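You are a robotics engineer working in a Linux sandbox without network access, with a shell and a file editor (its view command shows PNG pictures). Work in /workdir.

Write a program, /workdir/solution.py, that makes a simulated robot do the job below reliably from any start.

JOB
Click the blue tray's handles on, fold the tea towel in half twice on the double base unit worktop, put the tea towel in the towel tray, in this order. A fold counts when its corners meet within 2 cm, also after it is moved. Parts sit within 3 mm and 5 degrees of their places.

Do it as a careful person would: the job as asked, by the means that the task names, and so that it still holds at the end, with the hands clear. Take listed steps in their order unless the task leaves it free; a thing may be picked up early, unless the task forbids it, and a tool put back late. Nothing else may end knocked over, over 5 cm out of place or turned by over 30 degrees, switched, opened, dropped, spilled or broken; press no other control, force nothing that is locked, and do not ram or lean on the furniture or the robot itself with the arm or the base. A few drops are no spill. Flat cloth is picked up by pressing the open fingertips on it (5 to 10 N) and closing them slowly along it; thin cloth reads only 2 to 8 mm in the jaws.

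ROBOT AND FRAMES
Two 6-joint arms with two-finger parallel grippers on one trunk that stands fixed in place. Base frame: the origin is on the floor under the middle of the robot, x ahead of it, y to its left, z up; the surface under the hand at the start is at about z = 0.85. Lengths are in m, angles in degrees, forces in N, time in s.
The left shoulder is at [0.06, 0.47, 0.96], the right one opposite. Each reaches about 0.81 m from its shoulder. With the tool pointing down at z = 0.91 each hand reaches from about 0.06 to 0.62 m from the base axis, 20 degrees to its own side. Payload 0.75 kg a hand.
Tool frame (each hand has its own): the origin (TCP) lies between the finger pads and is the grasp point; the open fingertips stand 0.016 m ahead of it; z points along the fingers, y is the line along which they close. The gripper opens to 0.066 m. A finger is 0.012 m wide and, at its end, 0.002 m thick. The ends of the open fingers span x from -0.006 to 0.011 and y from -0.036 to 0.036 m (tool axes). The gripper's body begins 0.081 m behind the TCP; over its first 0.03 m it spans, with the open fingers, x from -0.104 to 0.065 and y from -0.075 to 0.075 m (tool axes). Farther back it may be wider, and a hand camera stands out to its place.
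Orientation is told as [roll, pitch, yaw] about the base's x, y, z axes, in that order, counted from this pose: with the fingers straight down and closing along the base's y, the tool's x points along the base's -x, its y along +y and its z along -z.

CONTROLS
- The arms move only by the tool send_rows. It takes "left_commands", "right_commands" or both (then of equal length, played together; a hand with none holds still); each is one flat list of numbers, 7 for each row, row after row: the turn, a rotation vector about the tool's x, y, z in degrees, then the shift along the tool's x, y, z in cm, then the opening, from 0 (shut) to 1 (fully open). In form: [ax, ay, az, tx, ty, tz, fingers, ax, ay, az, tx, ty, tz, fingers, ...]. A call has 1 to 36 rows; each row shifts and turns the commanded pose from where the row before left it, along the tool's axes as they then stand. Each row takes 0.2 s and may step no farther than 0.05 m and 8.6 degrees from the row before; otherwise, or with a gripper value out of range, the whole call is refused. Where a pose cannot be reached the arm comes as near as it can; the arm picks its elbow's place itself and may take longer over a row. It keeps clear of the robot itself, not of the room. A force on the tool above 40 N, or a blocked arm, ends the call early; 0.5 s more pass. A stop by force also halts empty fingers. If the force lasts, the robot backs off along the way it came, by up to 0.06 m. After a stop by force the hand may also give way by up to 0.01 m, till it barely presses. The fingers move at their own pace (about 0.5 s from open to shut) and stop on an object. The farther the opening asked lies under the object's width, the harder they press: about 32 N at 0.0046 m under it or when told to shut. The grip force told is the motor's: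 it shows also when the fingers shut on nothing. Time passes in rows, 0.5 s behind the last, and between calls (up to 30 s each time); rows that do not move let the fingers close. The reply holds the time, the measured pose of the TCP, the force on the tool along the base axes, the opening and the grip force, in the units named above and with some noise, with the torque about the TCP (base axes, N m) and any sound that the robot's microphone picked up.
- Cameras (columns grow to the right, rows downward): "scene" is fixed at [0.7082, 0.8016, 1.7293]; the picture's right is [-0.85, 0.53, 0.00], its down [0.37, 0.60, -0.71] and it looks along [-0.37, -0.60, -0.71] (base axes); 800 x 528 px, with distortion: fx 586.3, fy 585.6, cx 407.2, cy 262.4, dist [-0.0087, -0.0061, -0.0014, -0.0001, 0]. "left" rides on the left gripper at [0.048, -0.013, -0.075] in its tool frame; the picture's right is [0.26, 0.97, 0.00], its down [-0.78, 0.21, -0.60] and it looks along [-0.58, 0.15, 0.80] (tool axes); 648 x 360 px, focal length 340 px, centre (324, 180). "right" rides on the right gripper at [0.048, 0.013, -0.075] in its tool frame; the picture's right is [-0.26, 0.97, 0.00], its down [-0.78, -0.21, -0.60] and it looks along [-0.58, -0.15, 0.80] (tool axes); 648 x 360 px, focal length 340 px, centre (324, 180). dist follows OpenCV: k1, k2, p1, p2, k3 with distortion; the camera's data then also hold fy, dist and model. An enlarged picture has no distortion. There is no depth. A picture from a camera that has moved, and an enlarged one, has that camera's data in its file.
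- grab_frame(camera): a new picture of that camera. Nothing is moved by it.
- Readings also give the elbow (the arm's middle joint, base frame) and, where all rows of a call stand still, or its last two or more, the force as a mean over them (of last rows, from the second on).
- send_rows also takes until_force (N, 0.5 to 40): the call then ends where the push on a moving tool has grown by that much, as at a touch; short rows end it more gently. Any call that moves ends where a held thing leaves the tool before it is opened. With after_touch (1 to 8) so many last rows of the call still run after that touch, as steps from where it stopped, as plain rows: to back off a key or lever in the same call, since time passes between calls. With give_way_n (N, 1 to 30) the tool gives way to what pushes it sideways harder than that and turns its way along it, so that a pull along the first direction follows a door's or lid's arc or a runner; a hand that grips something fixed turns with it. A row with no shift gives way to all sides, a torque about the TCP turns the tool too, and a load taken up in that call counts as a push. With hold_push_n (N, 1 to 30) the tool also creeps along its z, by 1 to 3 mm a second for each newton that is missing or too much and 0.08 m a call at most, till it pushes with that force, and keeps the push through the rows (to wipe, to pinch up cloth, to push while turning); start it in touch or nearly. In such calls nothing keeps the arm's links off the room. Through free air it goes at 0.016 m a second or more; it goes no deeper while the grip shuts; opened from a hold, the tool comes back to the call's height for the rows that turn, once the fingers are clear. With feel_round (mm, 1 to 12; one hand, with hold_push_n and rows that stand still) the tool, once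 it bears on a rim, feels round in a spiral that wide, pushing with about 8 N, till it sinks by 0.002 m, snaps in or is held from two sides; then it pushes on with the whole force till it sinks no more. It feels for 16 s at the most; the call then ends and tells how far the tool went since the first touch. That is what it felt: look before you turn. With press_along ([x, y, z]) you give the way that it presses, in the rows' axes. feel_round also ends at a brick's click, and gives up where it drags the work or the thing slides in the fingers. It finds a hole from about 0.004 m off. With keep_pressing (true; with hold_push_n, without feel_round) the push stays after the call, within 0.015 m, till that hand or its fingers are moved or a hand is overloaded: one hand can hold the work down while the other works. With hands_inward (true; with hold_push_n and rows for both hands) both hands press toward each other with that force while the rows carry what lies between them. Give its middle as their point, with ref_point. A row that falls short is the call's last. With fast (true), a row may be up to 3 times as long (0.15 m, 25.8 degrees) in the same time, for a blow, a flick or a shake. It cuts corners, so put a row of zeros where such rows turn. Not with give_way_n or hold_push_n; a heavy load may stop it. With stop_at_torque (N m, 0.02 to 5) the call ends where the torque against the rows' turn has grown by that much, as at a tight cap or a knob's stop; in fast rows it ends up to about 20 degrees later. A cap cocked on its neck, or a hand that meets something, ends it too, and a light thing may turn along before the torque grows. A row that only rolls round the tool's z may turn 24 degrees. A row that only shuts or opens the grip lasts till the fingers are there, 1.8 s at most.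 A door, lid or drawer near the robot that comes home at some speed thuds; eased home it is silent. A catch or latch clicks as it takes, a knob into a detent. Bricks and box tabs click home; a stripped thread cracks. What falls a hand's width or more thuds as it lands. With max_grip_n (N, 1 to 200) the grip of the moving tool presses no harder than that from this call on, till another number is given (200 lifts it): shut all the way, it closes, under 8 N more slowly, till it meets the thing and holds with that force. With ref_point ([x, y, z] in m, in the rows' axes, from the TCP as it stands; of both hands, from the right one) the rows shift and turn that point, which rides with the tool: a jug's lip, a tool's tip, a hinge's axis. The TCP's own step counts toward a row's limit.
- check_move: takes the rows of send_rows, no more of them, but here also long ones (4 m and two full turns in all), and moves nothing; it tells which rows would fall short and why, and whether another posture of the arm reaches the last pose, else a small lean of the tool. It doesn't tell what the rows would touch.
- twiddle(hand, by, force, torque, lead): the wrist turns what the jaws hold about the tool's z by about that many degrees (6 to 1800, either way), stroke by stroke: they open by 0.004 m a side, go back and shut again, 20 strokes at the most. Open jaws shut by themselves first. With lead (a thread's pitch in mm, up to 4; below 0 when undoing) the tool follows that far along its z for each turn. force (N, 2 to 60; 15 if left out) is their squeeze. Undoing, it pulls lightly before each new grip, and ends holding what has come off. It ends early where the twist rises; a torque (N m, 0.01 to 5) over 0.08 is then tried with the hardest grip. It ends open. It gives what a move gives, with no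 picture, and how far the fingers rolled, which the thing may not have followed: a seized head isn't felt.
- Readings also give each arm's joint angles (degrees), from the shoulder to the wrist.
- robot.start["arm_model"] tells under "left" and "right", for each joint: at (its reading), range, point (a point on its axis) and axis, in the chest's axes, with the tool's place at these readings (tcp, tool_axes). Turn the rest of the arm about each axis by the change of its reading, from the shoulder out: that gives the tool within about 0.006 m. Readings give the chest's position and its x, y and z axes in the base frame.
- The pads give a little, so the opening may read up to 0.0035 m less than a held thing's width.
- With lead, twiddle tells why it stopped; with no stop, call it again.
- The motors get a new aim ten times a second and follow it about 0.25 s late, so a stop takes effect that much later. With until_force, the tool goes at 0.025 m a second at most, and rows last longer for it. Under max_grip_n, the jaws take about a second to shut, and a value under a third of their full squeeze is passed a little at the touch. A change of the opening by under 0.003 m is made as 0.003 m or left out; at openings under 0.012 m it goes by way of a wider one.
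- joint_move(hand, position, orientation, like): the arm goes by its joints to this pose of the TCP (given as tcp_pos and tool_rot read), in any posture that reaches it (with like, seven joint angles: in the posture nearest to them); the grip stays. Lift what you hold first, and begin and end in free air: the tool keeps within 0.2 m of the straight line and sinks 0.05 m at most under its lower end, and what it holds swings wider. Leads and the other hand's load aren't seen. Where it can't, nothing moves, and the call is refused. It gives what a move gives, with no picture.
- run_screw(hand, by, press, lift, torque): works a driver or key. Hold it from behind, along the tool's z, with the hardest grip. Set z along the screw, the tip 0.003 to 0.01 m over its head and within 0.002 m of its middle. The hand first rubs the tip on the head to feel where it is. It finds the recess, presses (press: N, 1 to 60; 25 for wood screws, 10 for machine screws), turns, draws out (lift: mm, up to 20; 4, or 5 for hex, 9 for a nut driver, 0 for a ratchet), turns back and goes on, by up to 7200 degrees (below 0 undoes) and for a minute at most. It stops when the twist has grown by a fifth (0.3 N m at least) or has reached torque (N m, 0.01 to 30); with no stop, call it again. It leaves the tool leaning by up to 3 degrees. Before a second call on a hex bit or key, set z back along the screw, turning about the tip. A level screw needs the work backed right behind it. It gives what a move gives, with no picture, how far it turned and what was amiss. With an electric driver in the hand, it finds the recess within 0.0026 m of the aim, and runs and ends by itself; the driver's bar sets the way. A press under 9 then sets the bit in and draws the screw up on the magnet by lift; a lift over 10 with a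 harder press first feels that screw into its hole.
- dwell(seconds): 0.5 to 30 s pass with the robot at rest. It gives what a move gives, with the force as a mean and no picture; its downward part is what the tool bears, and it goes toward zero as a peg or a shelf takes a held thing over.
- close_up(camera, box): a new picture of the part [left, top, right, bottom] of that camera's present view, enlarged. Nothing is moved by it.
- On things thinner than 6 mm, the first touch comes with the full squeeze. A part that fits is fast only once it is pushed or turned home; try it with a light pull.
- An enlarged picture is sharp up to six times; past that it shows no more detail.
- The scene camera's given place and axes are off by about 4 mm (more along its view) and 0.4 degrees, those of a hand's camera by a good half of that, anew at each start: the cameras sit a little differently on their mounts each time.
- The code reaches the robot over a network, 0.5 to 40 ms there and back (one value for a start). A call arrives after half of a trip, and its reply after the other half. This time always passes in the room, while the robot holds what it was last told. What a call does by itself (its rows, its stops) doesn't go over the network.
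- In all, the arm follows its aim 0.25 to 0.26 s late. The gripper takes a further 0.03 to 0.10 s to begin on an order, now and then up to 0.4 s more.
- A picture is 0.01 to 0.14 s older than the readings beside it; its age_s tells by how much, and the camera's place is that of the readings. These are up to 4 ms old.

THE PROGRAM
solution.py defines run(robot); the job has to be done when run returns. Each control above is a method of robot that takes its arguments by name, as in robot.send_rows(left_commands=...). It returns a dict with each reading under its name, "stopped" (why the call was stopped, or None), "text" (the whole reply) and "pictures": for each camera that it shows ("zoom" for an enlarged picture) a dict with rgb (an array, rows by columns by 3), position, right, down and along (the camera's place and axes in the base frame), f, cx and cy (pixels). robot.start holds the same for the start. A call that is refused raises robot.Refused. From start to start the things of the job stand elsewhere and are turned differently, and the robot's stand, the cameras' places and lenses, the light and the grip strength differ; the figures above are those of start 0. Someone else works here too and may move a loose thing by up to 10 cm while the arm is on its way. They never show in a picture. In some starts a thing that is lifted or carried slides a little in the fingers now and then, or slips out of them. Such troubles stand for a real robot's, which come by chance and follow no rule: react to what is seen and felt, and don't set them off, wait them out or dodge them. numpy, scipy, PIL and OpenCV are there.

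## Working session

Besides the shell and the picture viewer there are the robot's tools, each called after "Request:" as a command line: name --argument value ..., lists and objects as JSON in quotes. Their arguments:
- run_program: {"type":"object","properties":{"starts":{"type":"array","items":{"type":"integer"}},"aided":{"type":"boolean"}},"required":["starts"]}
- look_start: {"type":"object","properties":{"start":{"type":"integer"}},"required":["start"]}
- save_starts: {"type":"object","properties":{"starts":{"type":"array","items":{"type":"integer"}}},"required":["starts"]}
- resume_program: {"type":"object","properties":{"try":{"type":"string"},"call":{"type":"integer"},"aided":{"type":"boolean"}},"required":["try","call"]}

Start 0 reads:
time: 0.0
left_tcp_pos: [0.2869, 0.034, 1.0629]
left_tool_rot: [1.1, 0.6, -0.3]
left_contact_force: [0.7, 0.0, -0.1]
left_ft_torque: [0.04, -0.02, 0.01]
left_grip_width: 0.0661
left_grip_force: 0.1
left_joint angles: [62.5, 31.1, 0.0, 44.2, 0.1, 106.0, 62.2]
left_elbow: [0.1549, 0.2869, 1.186]
right_tcp_pos: [0.3964, -0.3725, 1.0947]
right_tool_rot: [-0.4, 0.9, 0.1]
right_contact_force: [-0.8, -0.1, 0.6]
right_ft_torque: [-0.02, -0.02, 0.01]
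right_grip_width: 0.0661
right_grip_force: 0.0
right_joint angles: [16.2, -0.7, 0.0, 84.3, -0.1, 97.4, 16.1]
right_elbow: [0.1142, -0.4539, 1.2612]
chest position: [-0.0, 0.0, 0.9599]
chest axes: [[1.0, 0.0, 0.0], [0.0, 1.0, 0.0], [0.0, 0.0, 1.0]]
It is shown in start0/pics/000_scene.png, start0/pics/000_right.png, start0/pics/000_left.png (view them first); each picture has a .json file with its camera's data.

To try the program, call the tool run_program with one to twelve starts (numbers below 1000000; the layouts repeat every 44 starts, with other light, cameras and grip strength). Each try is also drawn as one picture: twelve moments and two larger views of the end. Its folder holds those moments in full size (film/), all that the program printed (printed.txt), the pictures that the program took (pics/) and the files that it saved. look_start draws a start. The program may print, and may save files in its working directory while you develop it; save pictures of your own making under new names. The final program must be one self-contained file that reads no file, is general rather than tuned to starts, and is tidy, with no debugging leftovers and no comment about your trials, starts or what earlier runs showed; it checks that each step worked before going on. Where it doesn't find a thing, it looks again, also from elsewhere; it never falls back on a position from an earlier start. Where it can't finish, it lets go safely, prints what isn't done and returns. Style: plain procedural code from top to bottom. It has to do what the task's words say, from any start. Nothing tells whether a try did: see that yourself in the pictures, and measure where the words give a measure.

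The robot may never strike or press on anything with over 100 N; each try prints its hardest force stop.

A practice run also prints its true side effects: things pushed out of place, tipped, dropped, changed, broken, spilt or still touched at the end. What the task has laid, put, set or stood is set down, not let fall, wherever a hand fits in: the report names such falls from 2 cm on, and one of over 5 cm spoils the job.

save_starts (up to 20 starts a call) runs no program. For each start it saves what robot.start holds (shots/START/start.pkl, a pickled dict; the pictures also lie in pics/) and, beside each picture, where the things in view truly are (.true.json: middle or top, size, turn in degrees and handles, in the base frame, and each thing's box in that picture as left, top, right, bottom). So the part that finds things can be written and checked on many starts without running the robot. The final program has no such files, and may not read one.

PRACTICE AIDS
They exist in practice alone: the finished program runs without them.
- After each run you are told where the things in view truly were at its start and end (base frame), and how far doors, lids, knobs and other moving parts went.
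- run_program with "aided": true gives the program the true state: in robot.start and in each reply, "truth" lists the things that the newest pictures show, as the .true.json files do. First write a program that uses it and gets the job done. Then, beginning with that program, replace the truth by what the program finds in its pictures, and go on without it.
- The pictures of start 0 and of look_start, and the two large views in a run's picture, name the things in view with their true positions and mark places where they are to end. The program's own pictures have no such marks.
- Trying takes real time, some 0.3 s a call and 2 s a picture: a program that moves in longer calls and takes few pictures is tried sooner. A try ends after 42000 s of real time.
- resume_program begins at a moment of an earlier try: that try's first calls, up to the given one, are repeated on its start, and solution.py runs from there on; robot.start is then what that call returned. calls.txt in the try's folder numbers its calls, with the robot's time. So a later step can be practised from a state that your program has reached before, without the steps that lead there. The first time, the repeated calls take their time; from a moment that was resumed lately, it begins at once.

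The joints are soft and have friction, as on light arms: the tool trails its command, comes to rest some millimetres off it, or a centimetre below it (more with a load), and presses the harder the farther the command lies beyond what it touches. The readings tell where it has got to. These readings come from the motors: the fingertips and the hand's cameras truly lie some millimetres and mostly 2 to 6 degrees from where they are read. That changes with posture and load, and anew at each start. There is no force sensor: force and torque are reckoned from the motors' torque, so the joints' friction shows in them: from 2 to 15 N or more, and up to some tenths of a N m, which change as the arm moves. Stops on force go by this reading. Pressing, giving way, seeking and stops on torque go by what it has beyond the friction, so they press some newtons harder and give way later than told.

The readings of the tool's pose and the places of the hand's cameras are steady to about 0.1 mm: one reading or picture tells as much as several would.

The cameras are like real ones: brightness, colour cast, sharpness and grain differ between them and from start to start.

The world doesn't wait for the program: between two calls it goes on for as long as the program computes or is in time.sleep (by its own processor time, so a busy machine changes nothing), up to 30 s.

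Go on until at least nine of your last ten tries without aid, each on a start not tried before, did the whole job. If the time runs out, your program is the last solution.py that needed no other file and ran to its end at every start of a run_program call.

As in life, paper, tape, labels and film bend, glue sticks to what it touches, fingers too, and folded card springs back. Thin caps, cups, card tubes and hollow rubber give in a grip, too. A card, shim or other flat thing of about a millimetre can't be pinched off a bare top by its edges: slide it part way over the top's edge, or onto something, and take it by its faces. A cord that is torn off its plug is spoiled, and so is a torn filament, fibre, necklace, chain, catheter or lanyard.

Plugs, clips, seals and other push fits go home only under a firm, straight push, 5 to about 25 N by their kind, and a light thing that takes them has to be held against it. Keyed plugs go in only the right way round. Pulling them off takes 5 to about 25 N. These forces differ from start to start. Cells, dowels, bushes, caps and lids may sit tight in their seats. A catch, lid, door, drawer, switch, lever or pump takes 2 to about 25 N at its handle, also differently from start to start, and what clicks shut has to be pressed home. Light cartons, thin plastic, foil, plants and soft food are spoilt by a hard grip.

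```bash
cd /workdir; ls -laR . | head -50; for f in start0/pics/*.json; do echo $f; cat $f; echo; done; nproc; free -g; python3 -V
```

```text
.:
total 16
drwxr-xr-x  4 agent agent 4096 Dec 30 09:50 .
drwxr-xr-x 22 root  root  4096 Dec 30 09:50 ..
drwxr-xr-x  2 agent agent 4096 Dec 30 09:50 pics
drwxr-xr-x  3 agent agent 4096 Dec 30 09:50 start0

./pics:
total 8
drwxr-xr-x 2 agent agent 4096 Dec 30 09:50 .
drwxr-xr-x 4 agent agent 4096 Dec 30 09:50 ..

./start0:
total 12
drwxr-xr-x 3 agent agent 4096 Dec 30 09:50 .
drwxr-xr-x 4 agent agent 4096 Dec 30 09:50 ..
drwxr-xr-x 2 agent agent 4096 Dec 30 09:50 pics

./start0/pics:
total 1156
drwxr-xr-x 2 agent agent   4096 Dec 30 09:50 .
drwxr-xr-x 3 agent agent   4096 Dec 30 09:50 ..
-rw-r--r-- 1 agent agent    195 Jan  1  1970 000_left.json
-rw-r--r-- 1 agent agent 249176 Jan  1  1970 000_left.png
-rw-r--r-- 1 agent agent    199 Jan  1  1970 000_right.json
-rw-r--r-- 1 agent agent 297360 Jan  1  1970 000_right.png
-rw-r--r-- 1 agent agent    279 Jan  1  1970 000_scene.json
-rw-r--r-- 1 agent agent 611937 Jan  1  1970 000_scene.png
start0/pics/000_left.json
{"position": [0.24, 0.0208, 1.1386], "right": [-0.2507, 0.9679, 0.0206], "down": [0.7841, 0.1905, 0.5907], "along": [0.5677, 0.1642, -0.8066], "f": 339.7, "cx": 324.0, "cy": 180.0, "age_s": 0.02}
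start0/pics/000_right.json
{"position": [0.3496, -0.359, 1.1699], "right": [0.2555, 0.9667, -0.0118], "down": [0.7857, -0.2005, 0.5852], "along": [0.5634, -0.1587, -0.8107], "f": 339.7, "cx": 324.0, "cy": 180.0, "age_s": 0.03}
start0/pics/000_scene.json
{"position": [0.7082, 0.8016, 1.7293], "right": [-0.8494, 0.5277, 0.0], "down": [0.3728, 0.6001, -0.7078], "along": [-0.3735, -0.6012, -0.7065], "f": 586.3, "cx": 407.2, "cy": 262.4, "fy": 585.6, "dist": [-0.0087, -0.0061, -0.0014, -0.0001, 0], "model": "radial", "age_s": 0.043}
2
               total        used        free      shared  buff/cache   available
Mem:               3           0           3           0           0           3
Swap:              0           0           0
Python 3.13.15
```

View /workdir/start0/pics/000_scene.png

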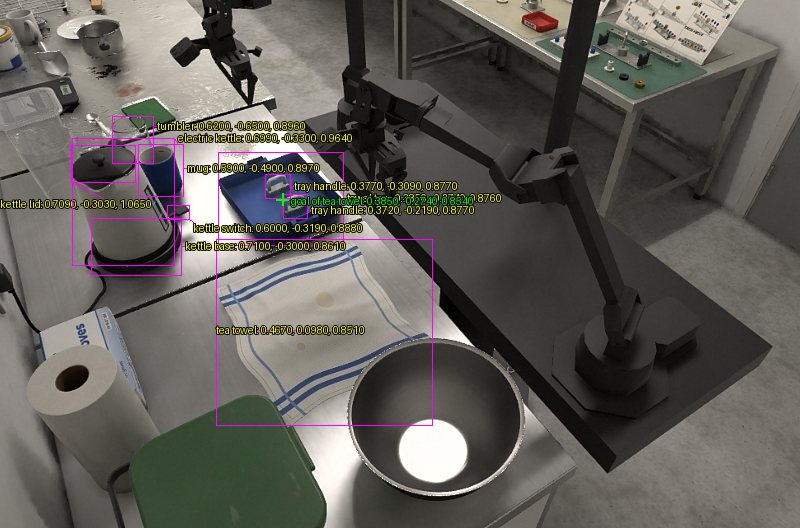

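View /workdir/start0/pics/000_right.png

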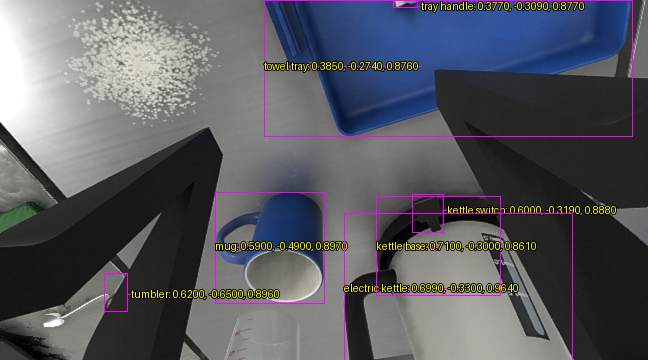

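View /workdir/start0/pics/000_left.png

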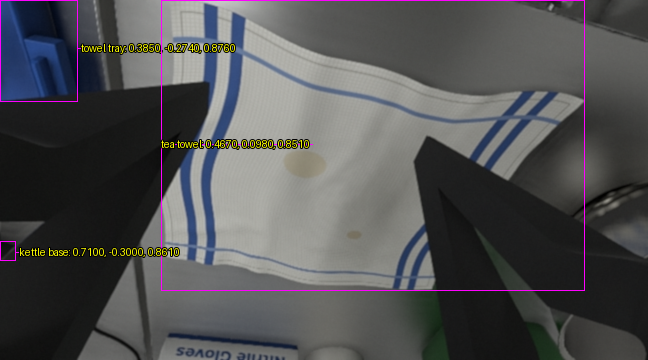

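Request:
save_starts --starts '[0,1,2,3,4,5,6,7,8,9,10,11,12,13,14,15,16,17,18,19]'

```text
shots/0: start.pkl, pics/000_scene.true.json, pics/000_right.true.json, pics/000_left.true.json
shots/1: start.pkl, pics/000_scene.true.json, pics/000_right.true.json, pics/000_left.true.json
shots/2: start.pkl, pics/000_scene.true.json, pics/000_right.true.json, pics/000_left.true.json
shots/3: start.pkl, pics/000_scene.true.json, pics/000_right.true.json, pics/000_left.true.json
shots/4: start.pkl, pics/000_scene.true.json, pics/000_right.true.json, pics/000_left.true.json
shots/5: start.pkl, pics/000_scene.true.json, pics/000_right.true.json, pics/000_left.true.json
shots/6: start.pkl, pics/000_scene.true.json, pics/000_right.true.json, pics/000_left.true.json
shots/7: start.pkl, pics/000_scene.true.json, pics/000_right.true.json, pics/000_left.true.json
shots/8: start.pkl, pics/000_scene.true.json, pics/000_right.true.json, pics/000_left.true.json
shots/9: start.pkl, pics/000_scene.true.json, pics/000_right.true.json, pics/000_left.true.json
shots/10: start.pkl, pics/000_scene.true.json, pics/000_right.true.json, pics/000_left.true.json
shots/11: start.pkl, pics/000_scene.true.json, pics/000_right.true.json, pics/000_left.true.json
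shots/12: start.pkl, pics/000_scene.true.json, pics/000_right.true.json, pics/000_left.true.json
shots/13: start.pkl, pics/000_scene.true.json, pics/000_right.true.json, pics/000_left.true.json
shots/14: start.pkl, pics/000_scene.true.json, pics/000_right.true.json, pics/000_left.true.json
shots/15: start.pkl, pics/000_scene.true.json, pics/000_right.true.json, pics/000_left.true.json
shots/16: start.pkl, pics/000_scene.true.json, pics/000_right.true.json, pics/000_left.true.json
shots/17: start.pkl, pics/000_scene.true.json, pics/000_right.true.json, pics/000_left.true.json
shots/18: start.pkl, pics/000_scene.true.json, pics/000_right.true.json, pics/000_left.true.json
shots/19: start.pkl, pics/000_scene.true.json, pics/000_right.true.json, pics/000_left.true.json
```

```bash
cd /workdir; ls; ls -R shots/0; cat shots/0/pics/000_scene.true.json; echo; cat shots/0/pics/000_right.true.json; python3 -c "
import pickle
d=pickle.load(open('shots/0/start.pkl','rb'))
for k,v in d.items():
    if k=='pictures':
        for c,p in v.items(): print(c,{kk:(vv.shape if hasattr(vv,'shape') and kk=='rgb' else vv) for kk,vv in p.items()})
    else: print(k,':',v)
"
```

```text
pics
shots
start0
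shots/0:
pics
start.pkl

shots/0/pics:
000_left.json
000_left.png
000_left.true.json
000_right.json
000_right.png
000_right.true.json
000_scene.json
000_scene.png
000_scene.true.json
{"time_s": 0.0, "things": [{"name": "towel tray", "centre": [0.385, -0.274, 0.876], "size": [0.276, 0.21, 0.052], "yaw": -87.0, "tilt": 0, "foot_top_z": [0.85, 0.902], "box": [218, 152, 343, 245]}, {"name": "tray handle", "centre": [0.372, -0.219, 0.877], "size": [0.02, 0.053, 0.047], "yaw": -91.0, "tilt": 0, "foot_top_z": [0.854, 0.9], "box": [283, 194, 307, 218]}, {"name": "tray handle", "centre": [0.377, -0.309, 0.877], "size": [0.02, 0.053, 0.047], "yaw": -83.0, "tilt": 0, "foot_top_z": [0.854, 0.9], "box": [265, 174, 290, 198]}, {"name": "tea towel", "centre": [0.467, 0.098, 0.851], "corners": [[0.611, -0.084, 0.852], [0.606, 0.28, 0.851], [0.305, 0.292, 0.855], [0.31, -0.071, 0.854]], "top_z": 0.856, "own_corners": [[0.305, 0.292, 0.855], [0.31, -0.071, 0.854], [0.611, -0.084, 0.852], [0.606, 0.28, 0.851]], "lies_open": 1.0, "box": [216, 239, 432, 425]}, {"name": "double base unit worktop", "top": [0.598, 0.235, 0.85], "size": [0.692, 0.68], "yaw": -90.0}, {"name": "cloth tray", "top": [0.385, -0.274, 0.854], "size": [0.23, 0.204], "yaw": -87.0}, {"name": "kettle switch", "centre": [0.6, -0.319, 0.888], "handles": [[0.595, -0.32, 0.892]], "moves": "turns", "axis": [0.17, -0.99, 0.0], "pivot": [0.639, -0.312, 0.888], "now": 0.0, "shut_open": [0.0, 14.0], "box": [167, 205, 189, 219]}, {"name": "mug", "centre": [0.59, -0.49, 0.897], "size": [0.116, 0.078, 0.095], "yaw": -120.0, "tilt": 0, "foot_top_z": [0.85, 0.945], "handles": [[0.563, -0.536, 0.905]], "box": [138, 144, 183, 196]}, {"name": "kettle lid", "centre": [0.709, -0.303, 1.065], "handles": [[0.714, -0.288, 1.088]], "moves": "turns",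 "axis": [0.94, -0.34, 0.0], "pivot": [0.689, -0.358, 1.065], "now": -0.0, "shut_open": [0.0, 82.0], "box": [71, 145, 135, 182]}, {"name": "electric kettle", "centre": [0.699, -0.33, 0.964], "size": [0.219, 0.156, 0.196], "yaw": -110.0, "tilt": 0, "foot_top_z": [0.866, 1.062], "handles": [[0.667, -0.417, 0.979]], "box": [72, 138, 174, 265]}, {"name": "kettle base", "centre": [0.71, -0.3, 0.861], "size": [0.179, 0.179, 0.023], "yaw": -110.0, "tilt": 0, "foot_top_z": [0.85, 0.873], "box": [91, 218, 181, 275]}, {"name": "tumbler", "centre": [0.62, -0.65, 0.896], "size": [0.08, 0.078, 0.092], "yaw": -90.0, "tilt": 0, "foot_top_z": [0.85, 0.942], "box": [112, 116, 153, 163]}]}
{"time_s": 0.0, "things": [{"name": "towel tray", "centre": [0.385, -0.274, 0.876], "size": [0.276, 0.21, 0.052], "yaw": -87.0, "tilt": 0, "foot_top_z": [0.85, 0.902], "box": [264, 0, 632, 136]}, {"name": "tray handle", "centre": [0.372, -0.219, 0.877], "size": [0.02, 0.053, 0.047], "yaw": -91.0, "tilt": 0, "foot_top_z": [0.854, 0.9]}, {"name": "tray handle", "centre": [0.377, -0.309, 0.877], "size": [0.02, 0.053, 0.047], "yaw": -83.0, "tilt": 0, "foot_top_z": [0.854, 0.9], "box": [393, 0, 417, 7]}, {"name": "tea towel", "centre": [0.467, 0.098, 0.851], "corners": [[0.611, -0.084, 0.852], [0.606, 0.28, 0.851], [0.305, 0.292, 0.855], [0.31, -0.071, 0.854]], "top_z": 0.856, "own_corners": [[0.305, 0.292, 0.855], [0.31, -0.071, 0.854], [0.611, -0.084, 0.852], [0.606, 0.28, 0.851]], "lies_open": 1.0}, {"name": "double base unit worktop", "top": [0.598, 0.235, 0.85], "size": [0.692, 0.68], "yaw": -90.0}, {"name": "cloth tray", "top": [0.385, -0.274, 0.854], "size": [0.23, 0.204], "yaw": -87.0}, {"name": "kettle switch", "centre": [0.6, -0.319, 0.888], "handles": [[0.595, -0.32, 0.892]], "moves": "turns", "axis":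 [0.17, -0.99, 0.0], "pivot": [0.639, -0.312, 0.888], "now": 0.0, "shut_open": [0.0, 14.0], "box": [412, 194, 443, 232]}, {"name": "mug", "centre": [0.59, -0.49, 0.897], "size": [0.116, 0.078, 0.095], "yaw": -120.0, "tilt": 0, "foot_top_z": [0.85, 0.945], "handles": [[0.563, -0.536, 0.905]], "box": [215, 192, 324, 303]}, {"name": "kettle lid", "centre": [0.709, -0.303, 1.065], "handles": [[0.714, -0.288, 1.088]], "moves": "turns", "axis": [0.94, -0.34, 0.0], "pivot": [0.689, -0.358, 1.065], "now": -0.0, "shut_open": [0.0, 82.0]}, {"name": "electric kettle", "centre": [0.699, -0.33, 0.964], "size": [0.219, 0.156, 0.196], "yaw": -110.0, "tilt": 0, "foot_top_z": [0.866, 1.062], "handles": [[0.667, -0.417, 0.979]], "box": [344, 213, 572, 360]}, {"name": "kettle base", "centre": [0.71, -0.3, 0.861], "size": [0.179, 0.179, 0.023], "yaw": -110.0, "tilt": 0, "foot_top_z": [0.85, 0.873], "box": [376, 196, 500, 295]}, {"name": "tumbler", "centre": [0.62, -0.65, 0.896], "size": [0.08, 0.078, 0.092], "yaw": -90.0, "tilt": 0, "foot_top_z": [0.85, 0.942], "box": [104, 273, 127, 311]}]}stopped : None
text : time: 0.0
left_tcp_pos: [0.2869, 0.034, 1.0629]
left_tool_rot: [1.1, 0.6, -0.3]
left_contact_force: [0.7, 0.0, -0.1]
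left_ft_torque: [0.04, -0.02, 0.01]
left_grip_width: 0.0661
left_grip_force: 0.1
left_joint angles: [62.5, 31.1, 0.0, 44.2, 0.1, 106.0, 62.2]
left_elbow: [0.1549, 0.2869, 1.186]
right_tcp_pos: [0.3964, -0.3725, 1.0947]
right_tool_rot: [-0.4, 0.9, 0.1]
right_contact_force: [-0.8, -0.1, 0.6]
right_ft_torque: [-0.02, -0.02, 0.01]
right_grip_width: 0.0661
right_grip_force: 0.0
right_joint angles: [16.2, -0.7, 0.0, 84.3, -0.1, 97.4, 16.1]
right_elbow: [0.1142, -0.4539, 1.2612]
chest position: [-0.0, 0.0, 0.9599]
chest axes: [[1.0, 0.0, 0.0], [0.0, 1.0, 0.0], [0.0, 0.0, 1.0]]
time : 0.0
left_tcp_pos : [0.2869, 0.034, 1.0629]
left_tool_rot : [1.1, 0.6, -0.3]
left_contact_force : [0.7, 0.0, -0.1]
left_ft_torque : [0.04, -0.02, 0.01]
left_grip_width : 0.0661
left_grip_force : 0.1
left_joint angles : [62.5, 31.1, 0.0, 44.2, 0.1, 106.0, 62.2]
left_elbow : [0.1549, 0.2869, 1.186]
right_tcp_pos : [0.3964, -0.3725, 1.0947]
right_tool_rot : [-0.4, 0.9, 0.1]
right_contact_force : [-0.8, -0.1, 0.6]
right_ft_torque : [-0.02, -0.02, 0.01]
right_grip_width : 0.0661
right_grip_force : 0.0
right_joint angles : [16.2, -0.7, 0.0, 84.3, -0.1, 97.4, 16.1]
right_elbow : [0.1142, -0.4539, 1.2612]
chest position : [-0.0, 0.0, 0.9599]
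chest axes : [[1.0, 0.0, 0.0], [0.0, 1.0, 0.0], [0.0, 0.0, 1.0]]
scene {'position': array([0.7082, 0.8016, 1.7293]), 'right': array([-0.8494,  0.5277,  0.    ]), 'down': array([ 0.3728,  0.6001, -0.7078]), 'along': array([-0.3735, -0.6012, -0.7065]), 'f': 586.3, 'cx': 407.2, 'cy': 262.4, 'fy': 585.6, 'dist': array([-0.0087, -0.0061, -0.0014, -0.0001,  0.    ]), 'model': 'radial', 'age_s': 0.043, 'rgb': (528, 800, 3)}
right {'position': array([ 0.3496, -0.359 ,  1.1699]), 'right': array([ 0.2555,  0.9667, -0.0118]), 'down': array([ 0.7857, -0.2005,  0.5852]), 'along': array([ 0.5634, -0.1587, -0.8107]), 'f': 339.7, 'cx': 324.0, 'cy': 180.0, 'age_s': 0.03, 'rgb': (360, 648, 3)}
left {'position': array([0.24  , 0.0208, 1.1386]), 'right': array([-0.2507,  0.9679,  0.0206]), 'down': array([0.7841, 0.1905, 0.5907]), 'along': array([ 0.5677,  0.1642, -0.8066]), 'f': 339.7, 'cx': 324.0, 'cy': 180.0, 'age_s': 0.02, 'rgb': (360, 648, 3)}
arm_model : {'left': {'at': [62.5, 31.1, 0.0, 44.2, 0.07, 105.99, 62.2], 'range': [[-175.0, 175.0], [-104.0, 70.0], [0.0, 0.0], [2.0, 178.0], [-175.0, 175.0], [-105.0, 126.0], [-175.0, 175.0]], 'point': [[0.06, 0.47, -0.0481], [0.06, 0.47, 0.0], [0.06, 0.47, 0.0], [0.1551, 0.2873, 0.2261], [0.2444, 0.1157, 0.2769], [0.2891, 0.0299, 0.3022], [0.2879, 0.032, 0.1975]], 'axis': [[0.0, 0.0, -1.0], [0.887, 0.4618, 0.0], [0.0, 0.0, 0.0], [0.887, 0.4618, 0.0], [-0.4467, 0.858, -0.2537], [0.8871, 0.4615, -0.0012], [0.0115, -0.0195, 0.9997]], 'slides': [False, False, False, False, False, False, False], 'tcp': [0.2869, 0.0338, 0.1026], 'tool_axes': [[-0.9999, 0.0047, 0.0108], [0.0049, 0.9998, 0.0195], [-0.0107, 0.0195, -0.9998]]}, 'right': {'at': [16.19, -0.72, 0.0, 84.26, -0.1, 97.45, 16.07], 'range': [[-175.0, 175.0], [-104.0, 70.0], [0.0, 0.0], [2.0, 178.0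], [-175.0, 175.0], [-105.0, 126.0], [-175.0, 175.0]], 'point': [[0.06, -0.47, -0.048], [0.06, -0.47, 0.0], [0.06, -0.47, 0.0], [0.1136, -0.4544, 0.3007], [0.3044, -0.399, 0.3232], [0.3999, -0.3713, 0.3344], [0.3982, -0.372, 0.2297]], 'axis': [[0.0, 0.0, 1.0], [-0.2788, 0.9604, 0.0], [0.0, 0.0, 0.0], [-0.2788, 0.9604, 0.0], [0.9543, 0.277, 0.1124], [-0.2786, 0.9604, -0.0017], [-0.0162, -0.0064, -0.9998]], 'slides': [False, False, False, False, False, False, False], 'tcp': [0.3967, -0.3726, 0.1347], 'tool_axes': [[-0.9999, -0.001, 0.0154], [-0.0011, 1.0, -0.0064], [-0.0154, -0.0064, -0.9999]]}}
```

Request:
save_starts --starts '[20,21,22,23,24,25,26,27,28,29,30,31,32,33,34,35,36,37,38,39]'

```text
shots/20: start.pkl, pics/000_scene.true.json, pics/000_right.true.json, pics/000_left.true.json
shots/21: start.pkl, pics/000_scene.true.json, pics/000_right.true.json, pics/000_left.true.json
shots/22: start.pkl, pics/000_scene.true.json, pics/000_right.true.json, pics/000_left.true.json
shots/23: start.pkl, pics/000_scene.true.json, pics/000_right.true.json, pics/000_left.true.json
shots/24: start.pkl, pics/000_scene.true.json, pics/000_right.true.json, pics/000_left.true.json
shots/25: start.pkl, pics/000_scene.true.json, pics/000_right.true.json, pics/000_left.true.json
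shots/26: start.pkl, pics/000_scene.true.json, pics/000_right.true.json, pics/000_left.true.json
shots/27: start.pkl, pics/000_scene.true.json, pics/000_right.true.json, pics/000_left.true.json
shots/28: start.pkl, pics/000_scene.true.json, pics/000_right.true.json, pics/000_left.true.json
shots/29: start.pkl, pics/000_scene.true.json, pics/000_right.true.json, pics/000_left.true.json
shots/30: start.pkl, pics/000_scene.true.json, pics/000_right.true.json, pics/000_left.true.json
shots/31: start.pkl, pics/000_scene.true.json, pics/000_right.true.json, pics/000_left.true.json
shots/32: start.pkl, pics/000_scene.true.json, pics/000_right.true.json, pics/000_left.true.json
shots/33: start.pkl, pics/000_scene.true.json, pics/000_right.true.json, pics/000_left.true.json
shots/34: start.pkl, pics/000_scene.true.json, pics/000_right.true.json, pics/000_left.true.json
shots/35: start.pkl, pics/000_scene.true.json, pics/000_right.true.json, pics/000_left.true.json
shots/36: start.pkl, pics/000_scene.true.json, pics/000_right.true.json, pics/000_left.true.json
shots/37: start.pkl, pics/000_scene.true.json, pics/000_right.true.json, pics/000_left.true.json
shots/38: start.pkl, pics/000_scene.true.json, pics/000_right.true.json, pics/000_left.true.json
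shots/39: start.pkl, pics/000_scene.true.json, pics/000_right.true.json, pics/000_left.true.json
```

```bash
cd /workdir; cat > summ.py <<'E'
import json,pickle,sys,numpy as np
for s in range(40):
    t=json.load(open(f'shots/{s}/pics/000_scene.true.json'))['things']
    d=pickle.load(open(f'shots/{s}/start.pkl','rb'))
    print('==',s,'cam',d['pictures']['scene']['position'],'L',d['left_tcp_pos'],'R',d['right_tcp_pos'])
    for x in t:
        if x['name'] in('towel tray','tray handle'): print('   ',x['name'],x['centre'],x['size'],x['yaw'],x['tilt'])
        elif x['name']=='tea towel': print('   ',x['name'],x['own_corners'],x['top_z'],x['lies_open'])
        elif 'worktop' in x['name']: print('   ',x['name'],x['top'],x['size'],x['yaw'])
    print('    others',[(x['name'],x.get('centre',x.get('top'))[:2]) for x in t if x['name'] not in('towel tray','tray handle','tea towel','double base unit worktop','cloth tray','kettle lid','kettle switch','kettle base')])
E
python3 summ.py | head -150
```

```text
== 0 cam [0.7082 0.8016 1.7293] L [0.2869, 0.034, 1.0629] R [0.3964, -0.3725, 1.0947]
    towel tray [0.385, -0.274, 0.876] [0.276, 0.21, 0.052] -87.0 0
    tray handle [0.372, -0.219, 0.877] [0.02, 0.053, 0.047] -91.0 0
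    tray handle [0.377, -0.309, 0.877] [0.02, 0.053, 0.047] -83.0 0
    tea towel [[0.305, 0.292, 0.855], [0.31, -0.071, 0.854], [0.611, -0.084, 0.852], [0.606, 0.28, 0.851]] 0.856 1.0
    double base unit worktop [0.598, 0.235, 0.85] [0.692, 0.68] -90.0
    others [('mug', [0.59, -0.49]), ('electric kettle', [0.699, -0.33]), ('tumbler', [0.62, -0.65])]
== 1 cam [0.5721 0.7748 1.7881] L [0.289, 0.012, 1.0623] R [0.4274, -0.3375, 1.0642]
    towel tray [0.4, -0.301, 0.876] [0.276, 0.21, 0.052] -88.0 0
    tray handle [0.388, -0.247, 0.877] [0.02, 0.053, 0.047] -92.0 0
    tray handle [0.391, -0.337, 0.877] [0.02, 0.053, 0.047] -84.0 0
    tea towel [[0.252, 0.273, 0.855], [0.277, -0.09, 0.854], [0.577, -0.086, 0.852], [0.553, 0.277, 0.851]] 0.856 1.0
    double base unit worktop [0.598, 0.235, 0.85] [0.692, 0.68] -90.0
    others [('mug', [0.59, -0.49]), ('electric kettle', [0.699, -0.33]), ('tumbler', [0.62, -0.65])]
== 2 cam [0.8261 0.6501 1.8731] L [0.3963, 0.4684, 1.1049] R [0.3546, -0.3317, 1.1113]
    towel tray [0.377, -0.305, 0.876] [0.276, 0.21, 0.052] -98.0 0
    tray handle [0.376, -0.249, 0.877] [0.02, 0.053, 0.047] -102.0 0
    tray handle [0.362, -0.338, 0.877] [0.02, 0.053, 0.047] -94.0 0
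    tea towel [[0.317, 0.294, 0.855], [0.322, -0.069, 0.854], [0.623, -0.081, 0.852], [0.618, 0.282, 0.851]] 0.856 1.0
    double base unit worktop [0.598, 0.235, 0.85] [0.692, 0.68] -90.0
    others [('steel mixing bowl', [0.43, 0.44]), ('food waste caddy lid', [0.729, 0.43]), ('mug', [0.59, -0.49]), ('food waste caddy', [0.73, 0.43]), ('electric kettle', [0.699, -0.33])]
== 3 cam [0.7892 0.7258 1.7694] L [0.2886, 0.0188, 1.0623] R [0.3526, -0.2248, 1.0641]
    towel tray [0.404, -0.266, 0.876] [0.276, 0.21, 0.052] -91.0 0
    tray handle [0.395, -0.211, 0.877] [0.02, 0.053, 0.047] -95.0 0
    tray handle [0.393, -0.301, 0.877] [0.02, 0.053, 0.047] -87.0 0
    tea towel [[0.287, 0.276, 0.855], [0.333, -0.084, 0.854], [0.632, -0.063, 0.852], [0.587, 0.297, 0.851]] 0.856 1.0
    double base unit worktop [0.598, 0.235, 0.85] [0.692, 0.68] -90.0
    others [('electric kettle', [0.699, -0.33]), ('mug', [0.59, -0.49])]
== 4 cam [ 0.0867 -0.7293  2.0681] L [0.286, 0.0427, 1.0838] R [0.3159, -0.2755, 1.1619]
    towel tray [0.375, -0.277, 0.876] [0.276, 0.21, 0.052] -91.0 0
    tray handle [0.366, -0.222, 0.877] [0.02, 0.053, 0.047] -95.0 0
    tray handle [0.364, -0.312, 0.877] [0.02, 0.053, 0.047] -87.0 0
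    tea towel [[0.262, 0.275, 0.855], [0.283, -0.088, 0.854], [0.584, -0.087, 0.852], [0.563, 0.276, 0.851]] 0.856 1.0
    double base unit worktop [0.598, 0.235, 0.85] [0.692, 0.68] -90.0
    others [('mug', [0.59, -0.49])]
== 5 cam [0.6779 0.8284 1.7112] L [0.2879, 0.0256, 1.062] R [0.3866, -0.369, 1.1009]
    towel tray [0.381, -0.292, 0.876] [0.276, 0.21, 0.052] -91.0 0
    tray handle [0.372, -0.237, 0.877] [0.02, 0.053, 0.047] -95.0 0
    tray handle [0.371, -0.327, 0.877] [0.02, 0.053, 0.047] -87.0 0
    tea towel [[0.287, 0.262, 0.855], [0.345, -0.097, 0.854], [0.644, -0.064, 0.852], [0.586, 0.294, 0.851]] 0.856 1.0
    double base unit worktop [0.598, 0.235, 0.85] [0.692, 0.68] -90.0
    others [('mug', [0.59, -0.49]), ('electric kettle', [0.699, -0.33]), ('tumbler', [0.62, -0.65])]
== 6 cam [ 0.5176 -0.6028  1.7915] L [0.2866, 0.0401, 1.0622] R [0.2725, -0.2274, 1.1429]
    towel tray [0.394, -0.27, 0.876] [0.276, 0.21, 0.052] -87.0 0
    tray handle [0.381, -0.216, 0.877] [0.02, 0.053, 0.047] -91.0 0
    tray handle [0.385, -0.306, 0.877] [0.02, 0.053, 0.047] -83.0 0
    tea towel [[0.27, 0.277, 0.855], [0.309, -0.084, 0.854], [0.609, -0.068, 0.852], [0.571, 0.293, 0.851]] 0.856 1.0
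    double base unit worktop [0.598, 0.235, 0.85] [0.692, 0.68] -90.0
    others [('steel mixing bowl', [0.43, 0.44])]
== 7 cam [0.6751 0.6738 1.7805] L [0.3948, 0.47, 1.0341] R [0.2626, -0.3266, 1.1879]
    towel tray [0.45, -0.37, 0.876] [0.276, 0.21, 0.052] -90.0 0
    tray handle [0.44, -0.315, 0.877] [0.02, 0.053, 0.047] -94.0 0
    tray handle [0.44, -0.405, 0.877] [0.02, 0.053, 0.047] -86.0 0
    tea towel [[0.314, 0.191, 0.855], [0.341, -0.171, 0.854], [0.641, -0.166, 0.852], [0.615, 0.197, 0.851]] 0.856 1.0
    double base unit worktop [0.648, 0.135, 0.85] [0.692, 0.68] -90.0
    others [('steel mixing bowl', [0.48, 0.34]), ('food waste caddy lid', [0.779, 0.33]), ('food waste caddy', [0.78, 0.33])]
== 8 cam [-0.16   -0.4592  1.6038] L [0.2889, 0.0203, 1.063] R [0.3574, -0.3612, 1.1102]
    towel tray [0.384, -0.27, 0.876] [0.276, 0.21, 0.052] -99.0 0
    tray handle [0.383, -0.214, 0.877] [0.02, 0.053, 0.047] -103.0 0
    tray handle [0.368, -0.303, 0.877] [0.02, 0.053, 0.047] -95.0 0
    tea towel [[0.278, 0.273, 0.855], [0.303, -0.09, 0.854], [0.603, -0.086, 0.852], [0.579, 0.277, 0.851]] 0.856 1.0
    double base unit worktop [0.598, 0.235, 0.85] [0.692, 0.68] -90.0
    others [('mug', [0.59, -0.49]), ('electric kettle', [0.699, -0.33]), ('top drawer', [0.528, -0.425]), ('tumbler', [0.62, -0.65])]
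== 9 cam [0.7034 0.7426 1.789 ] L [0.2844, 0.0538, 1.0623] R [0.3491, -0.3012, 1.0904]
    towel tray [0.384, -0.285, 0.876] [0.276, 0.21, 0.052] -86.0 0
    tray handle [0.37, -0.23, 0.877] [0.02, 0.053, 0.047] -90.0 0
    tray handle [0.376, -0.32, 0.877] [0.02, 0.053, 0.047] -82.0 0
    tea towel [[0.317, 0.276, 0.855], [0.352, -0.086, 0.854], [0.652, -0.072, 0.852], [0.618, 0.288, 0.851]] 0.858 1.0
    double base unit worktop [0.598, 0.235, 0.85] [0.692, 0.68] -90.0
    others [('mug', [0.59, -0.49]), ('electric kettle', [0.699, -0.33]), ('steel mixing bowl', [0.43, 0.44])]
== 10 cam [0.7145 0.7052 1.8121] L [0.2882, 0.0253, 1.0621] R [0.3218, -0.2674, 1.0989]
    towel tray [0.419, -0.266, 0.876] [0.276, 0.21, 0.052] -91.0 0
    tray handle [0.41, -0.211, 0.877] [0.02, 0.053, 0.047] -95.0 0
    tray handle [0.409, -0.301, 0.877] [0.02, 0.053, 0.047] -87.0 0
    tea towel [[0.312, 0.291, 0.855], [0.314, -0.072, 0.854], [0.614, -0.087, 0.852], [0.612, 0.277, 0.851]] 0.856 1.0
    double base unit worktop [0.598, 0.235, 0.85] [0.692, 0.68] -90.0
    others [('mug', [0.59, -0.49]), ('electric kettle', [0.699, -0.33])]
== 11 cam [-0.1267 -0.3996  1.702 ] L [0.3948, 0.4707, 1.0576] R [0.4149, -0.3952, 1.0645]
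    towel tray [0.437, -0.336, 0.876] [0.276, 0.21, 0.052] -83.0 0
    tray handle [0.42, -0.283, 0.877] [0.02, 0.053, 0.047] -87.0 0
    tray handle [0.432, -0.372, 0.877] [0.02, 0.053, 0.047] -79.0 0
    tea towel [[0.379, 0.221, 0.855], [0.414, -0.141, 0.854], [0.715, -0.128, 0.852], [0.678, 0.233, 0.851]] 0.856 1.0
    double base unit worktop [0.648, 0.185, 0.85] [0.692, 0.68] -90.0
    others [('steel mixing bowl', [0.48, 0.39]), ('mug', [0.64, -0.54]), ('electric kettle', [0.749, -0.38]), ('top drawer', [0.578, -0.475]), ('food waste caddy lid', [0.779, 0.38]), ('food waste caddy', [0.78, 0.38]), ('tumbler', [0.67, -0.7])]
== 12 cam [ 0.022  -0.6299  2.1278] L [0.2844, 0.0533, 1.0625] R [0.3235, -0.2657, 1.1271]
    towel tray [0.386, -0.29, 0.876] [0.276, 0.21, 0.052] -87.0 0
    tray handle [0.373, -0.235, 0.877] [0.02, 0.053, 0.047] -91.0 0
    tray handle [0.378, -0.325, 0.877] [0.02, 0.053, 0.047] -83.0 0
    tea towel [[0.311, 0.291, 0.855], [0.314, -0.072, 0.854], [0.615, -0.086, 0.852], [0.612, 0.277, 0.851]] 0.856 1.0
    double base unit worktop [0.598, 0.235, 0.85] [0.692, 0.68] -90.0
    others [('mug', [0.59, -0.49]), ('electric kettle', [0.699, -0.33]), ('steel mixing bowl', [0.43, 0.44])]
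== 13 cam [0.5034 0.6231 1.8751] L [0.3948, 0.4723, 1.0582] R [0.3952, -0.3335, 1.0647]
    towel tray [0.452, -0.347, 0.876] [0.276, 0.21, 0.052] -88.0 0
    tray handle [0.441, -0.293, 0.877] [0.02, 0.053, 0.047] -92.0 0
    tray handle [0.443, -0.383, 0.877] [0.02, 0.053, 0.047] -84.0 0
    tea towel [[0.348, 0.218, 0.855], [0.373, -0.145, 0.854], [0.674, -0.14, 0.852], [0.649, 0.222, 0.851]] 0.856 1.0
    double base unit worktop [0.648, 0.185, 0.85] [0.692, 0.68] -90.0
    others [('steel mixing bowl', [0.48, 0.39]), ('mug', [0.64, -0.54]), ('electric kettle', [0.749, -0.38]), ('food waste caddy lid', [0.779, 0.38]), ('food waste caddy', [0.78, 0.38])]
== 14 cam [ 0.6756 -0.5689  1.7919] L [0.276, 0.0875, 1.1057] R [0.2753, -0.2233, 1.1396]
    towel tray [0.42, -0.204, 0.876] [0.276, 0.21, 0.052] 93.0 0
    tray handle [0.432, -0.259, 0.877] [0.02, 0.053, 0.047] 89.0 0
    tray handle [0.428, -0.169, 0.877] [0.02, 0.053, 0.047] 97.0 0
    tea towel [[0.278, 0.323, 0.855], [0.303, -0.04, 0.854], [0.603, -0.036, 0.852], [0.579, 0.327, 0.851]] 0.856 1.0
    double base unit worktop [0.598, 0.285, 0.85] [0.692, 0.68] -90.0
    others []
== 15 cam [-0.3124 -0.3566  1.5596] L [0.3945, 0.4716, 1.0341] R [0.3474, -0.4224, 1.1619]
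    towel tray [0.39, -0.334, 0.876] [0.276, 0.21, 0.052] -96.0 0
    tray handle [0.386, -0.279, 0.877] [0.02, 0.053, 0.047] -100.0 0
    tray handle [0.376, -0.368, 0.877] [0.02, 0.053, 0.047] -92.0 0
    tea towel [[0.291, 0.213, 0.855], [0.336, -0.147, 0.854], [0.636, -0.125, 0.852], [0.591, 0.235, 0.851]] 0.856 1.0
    double base unit worktop [0.598, 0.185, 0.85] [0.692, 0.68] -90.0
    others [('steel mixing bowl', [0.43, 0.39]), ('food waste caddy lid', [0.729, 0.38]), ('food waste caddy', [0.73, 0.38]), ('mug', [0.59, -0.54]), ('electric kettle', [0.699, -0.38]), ('food waste caddy handle', [0.824, 0.38])]
== 16 cam [ 0.5612 -1.1151  1.8399] L [0.3002, 0.4703, 1.1491] R [0.3319, -0.3304, 1.1535]
    towel tray [0.389, -0.317, 0.876] [0.276, 0.21, 0.052] 98.0 0
    tray handle [0.407, -0.37, 0.877] [0.02, 0.053, 0.047] 94.0 0
    tray handle [0.394, -0.28, 0.877] [0.02, 0.053, 0.047] 102.0 0
    tea towel [[0.268, 0.337, 0.855], [0.275, -0.026, 0.854], [0.576, -0.037, 0.852], [0.569, 0.327, 0.851]] 0.856 1.0
    double base unit worktop [0.598, 0.285, 0.85] [0.692, 0.68] -90.0
    others [('steel mixing bowl', [0.43, 0.49]), ('mug', [0.59, -0.44]), ('electric kettle', [0.699, -0.28]), ('food waste caddy lid', [0.729, 0.48])]
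== 17 cam [ 0.7144 -0.9461  1.9621] L [0.396, 0.4683, 1.101] R [0.3105, -0.2805, 1.1071]
    towel tray [0.399, -0.309, 0.876] [0.276, 0.21, 0.052] -87.0 0
    tray handle [0.387, -0.254, 0.877] [0.02, 0.053, 0.047] -91.0 0
    tray handle [0.391, -0.344, 0.877] [0.02, 0.053, 0.047] -83.0 0
    tea towel [[0.306, 0.282, 0.855], [0.311, -0.081, 0.854], [0.612, -0.094, 0.852], [0.607, 0.27, 0.851]] 0.856 1.0
    double base unit worktop [0.598, 0.235, 0.85] [0.692, 0.68] -90.0
    others [('steel mixing bowl', [0.43, 0.44]), ('food waste caddy lid', [0.729, 0.43]), ('food waste caddy', [0.73, 0.43]), ('mug', [0.59, -0.49]), ('electric kettle', [0.699, -0.33]), ('food waste caddy handle', [0.824, 0.43])]
== 18 cam [ 0.7212 -1.0108  1.8577] L [0.2881, 0.0218, 1.0624] R [0.38, -0.2712, 1.0642]
    towel tray [0.392, -0.287, 0.876] [0.276, 0.21, 0.052] -85.0 0
    tray handle [0.377, -0.233, 0.877] [0.02, 0.053, 0.047] -89.0 0
    tray handle [0.385, -0.322, 0.877] [0.02, 0.053, 0.047] -81.0 0
    tea towel [[0.316, 0.288, 0.855], [0.333, -0.075, 0.854], [0.633, -0.078, 0.852], [0.618, 0.285, 0.851]] 0.856 1.0
    double base unit worktop [0.598, 0.235, 0.85] [0.692, 0.68] -90.0
    others [('mug', [0.59, -0.49]), ('electric kettle', [0.699, -0.33])]
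== 19 cam [0.7077 0.7578 1.7868] L [0.2815, 0.0664, 1.0628] R [0.3112, -0.2803, 1.106]
    towel tray [0.451, -0.293, 0.876] [0.276, 0.21, 0.052] -89.0 0
    tray handle [0.44, -0.238, 0.877] [0.02, 0.053, 0.047] -93.0 0
    tray handle [0.442, -0.328, 0.877] [0.02, 0.053, 0.047] -85.0 0
    tea towel [[0.352, 0.269, 0.855], [0.376, -0.093, 0.854], [0.676, -0.09, 0.852], [0.653, 0.273, 0.851]] 0.856 1.0
    double base unit worktop [0.648, 0.235, 0.85] [0.692, 0.68] -90.0
    others [('mug', [0.64, -0.49])]
== 20 cam [ 0.7389 -0.5526  1.8212] L [0.2888, 0.0071, 1.0622] R [0.2768, -0.2213, 1.1402]
    towel tray [0.388, -0.293, 0.876] [0.276, 0.21, 0.052] -95.0 0
    tray handle [0.383, -0.237, 0.877] [0.02, 0.053, 0.047] -99.0 0
    tray handle [0.375, -0.327, 0.877] [0.02, 0.053, 0.047] -91.0 0
    tea towel [[0.301, 0.295, 0.855], [0.304, -0.068, 0.854], [0.605, -0.082, 0.852], [0.602, 0.281, 0.851]] 0.856 1.0
    double base unit worktop [0.598, 0.235, 0.85] [0.692, 0.68] -90.0
    others []
== 21 cam [0.8172 0.6488 1.7921] L [0.2888, 0.013, 1.0621] R [0.3588, -0.4605, 1.0884]
    towel tray [0.382, -0.345, 0.876] [0.276, 0.21, 0.052] -93.0 0
    tray handle [0.375, -0.289, 0.877] [0.02, 0.053, 0.047] -97.0 0
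```

```bash
cd /workdir; mkdir -p v; python3 -c "
from PIL import Image
import pickle
for k in range(4):
    M=Image.new('RGB',(2000,1320))
    for i in range(9):
        s=k*9+i
        d=pickle.load(open(f'shots/{s}/start.pkl','rb'))
        im=Image.fromarray(d['pictures']['scene']['rgb']).resize((666,440))
        M.paste(im,((i%3)*666,(i//3)*440))
    M.save(f'v/m{k}.jpg',quality=88)
"
```

```text
(no output)
```

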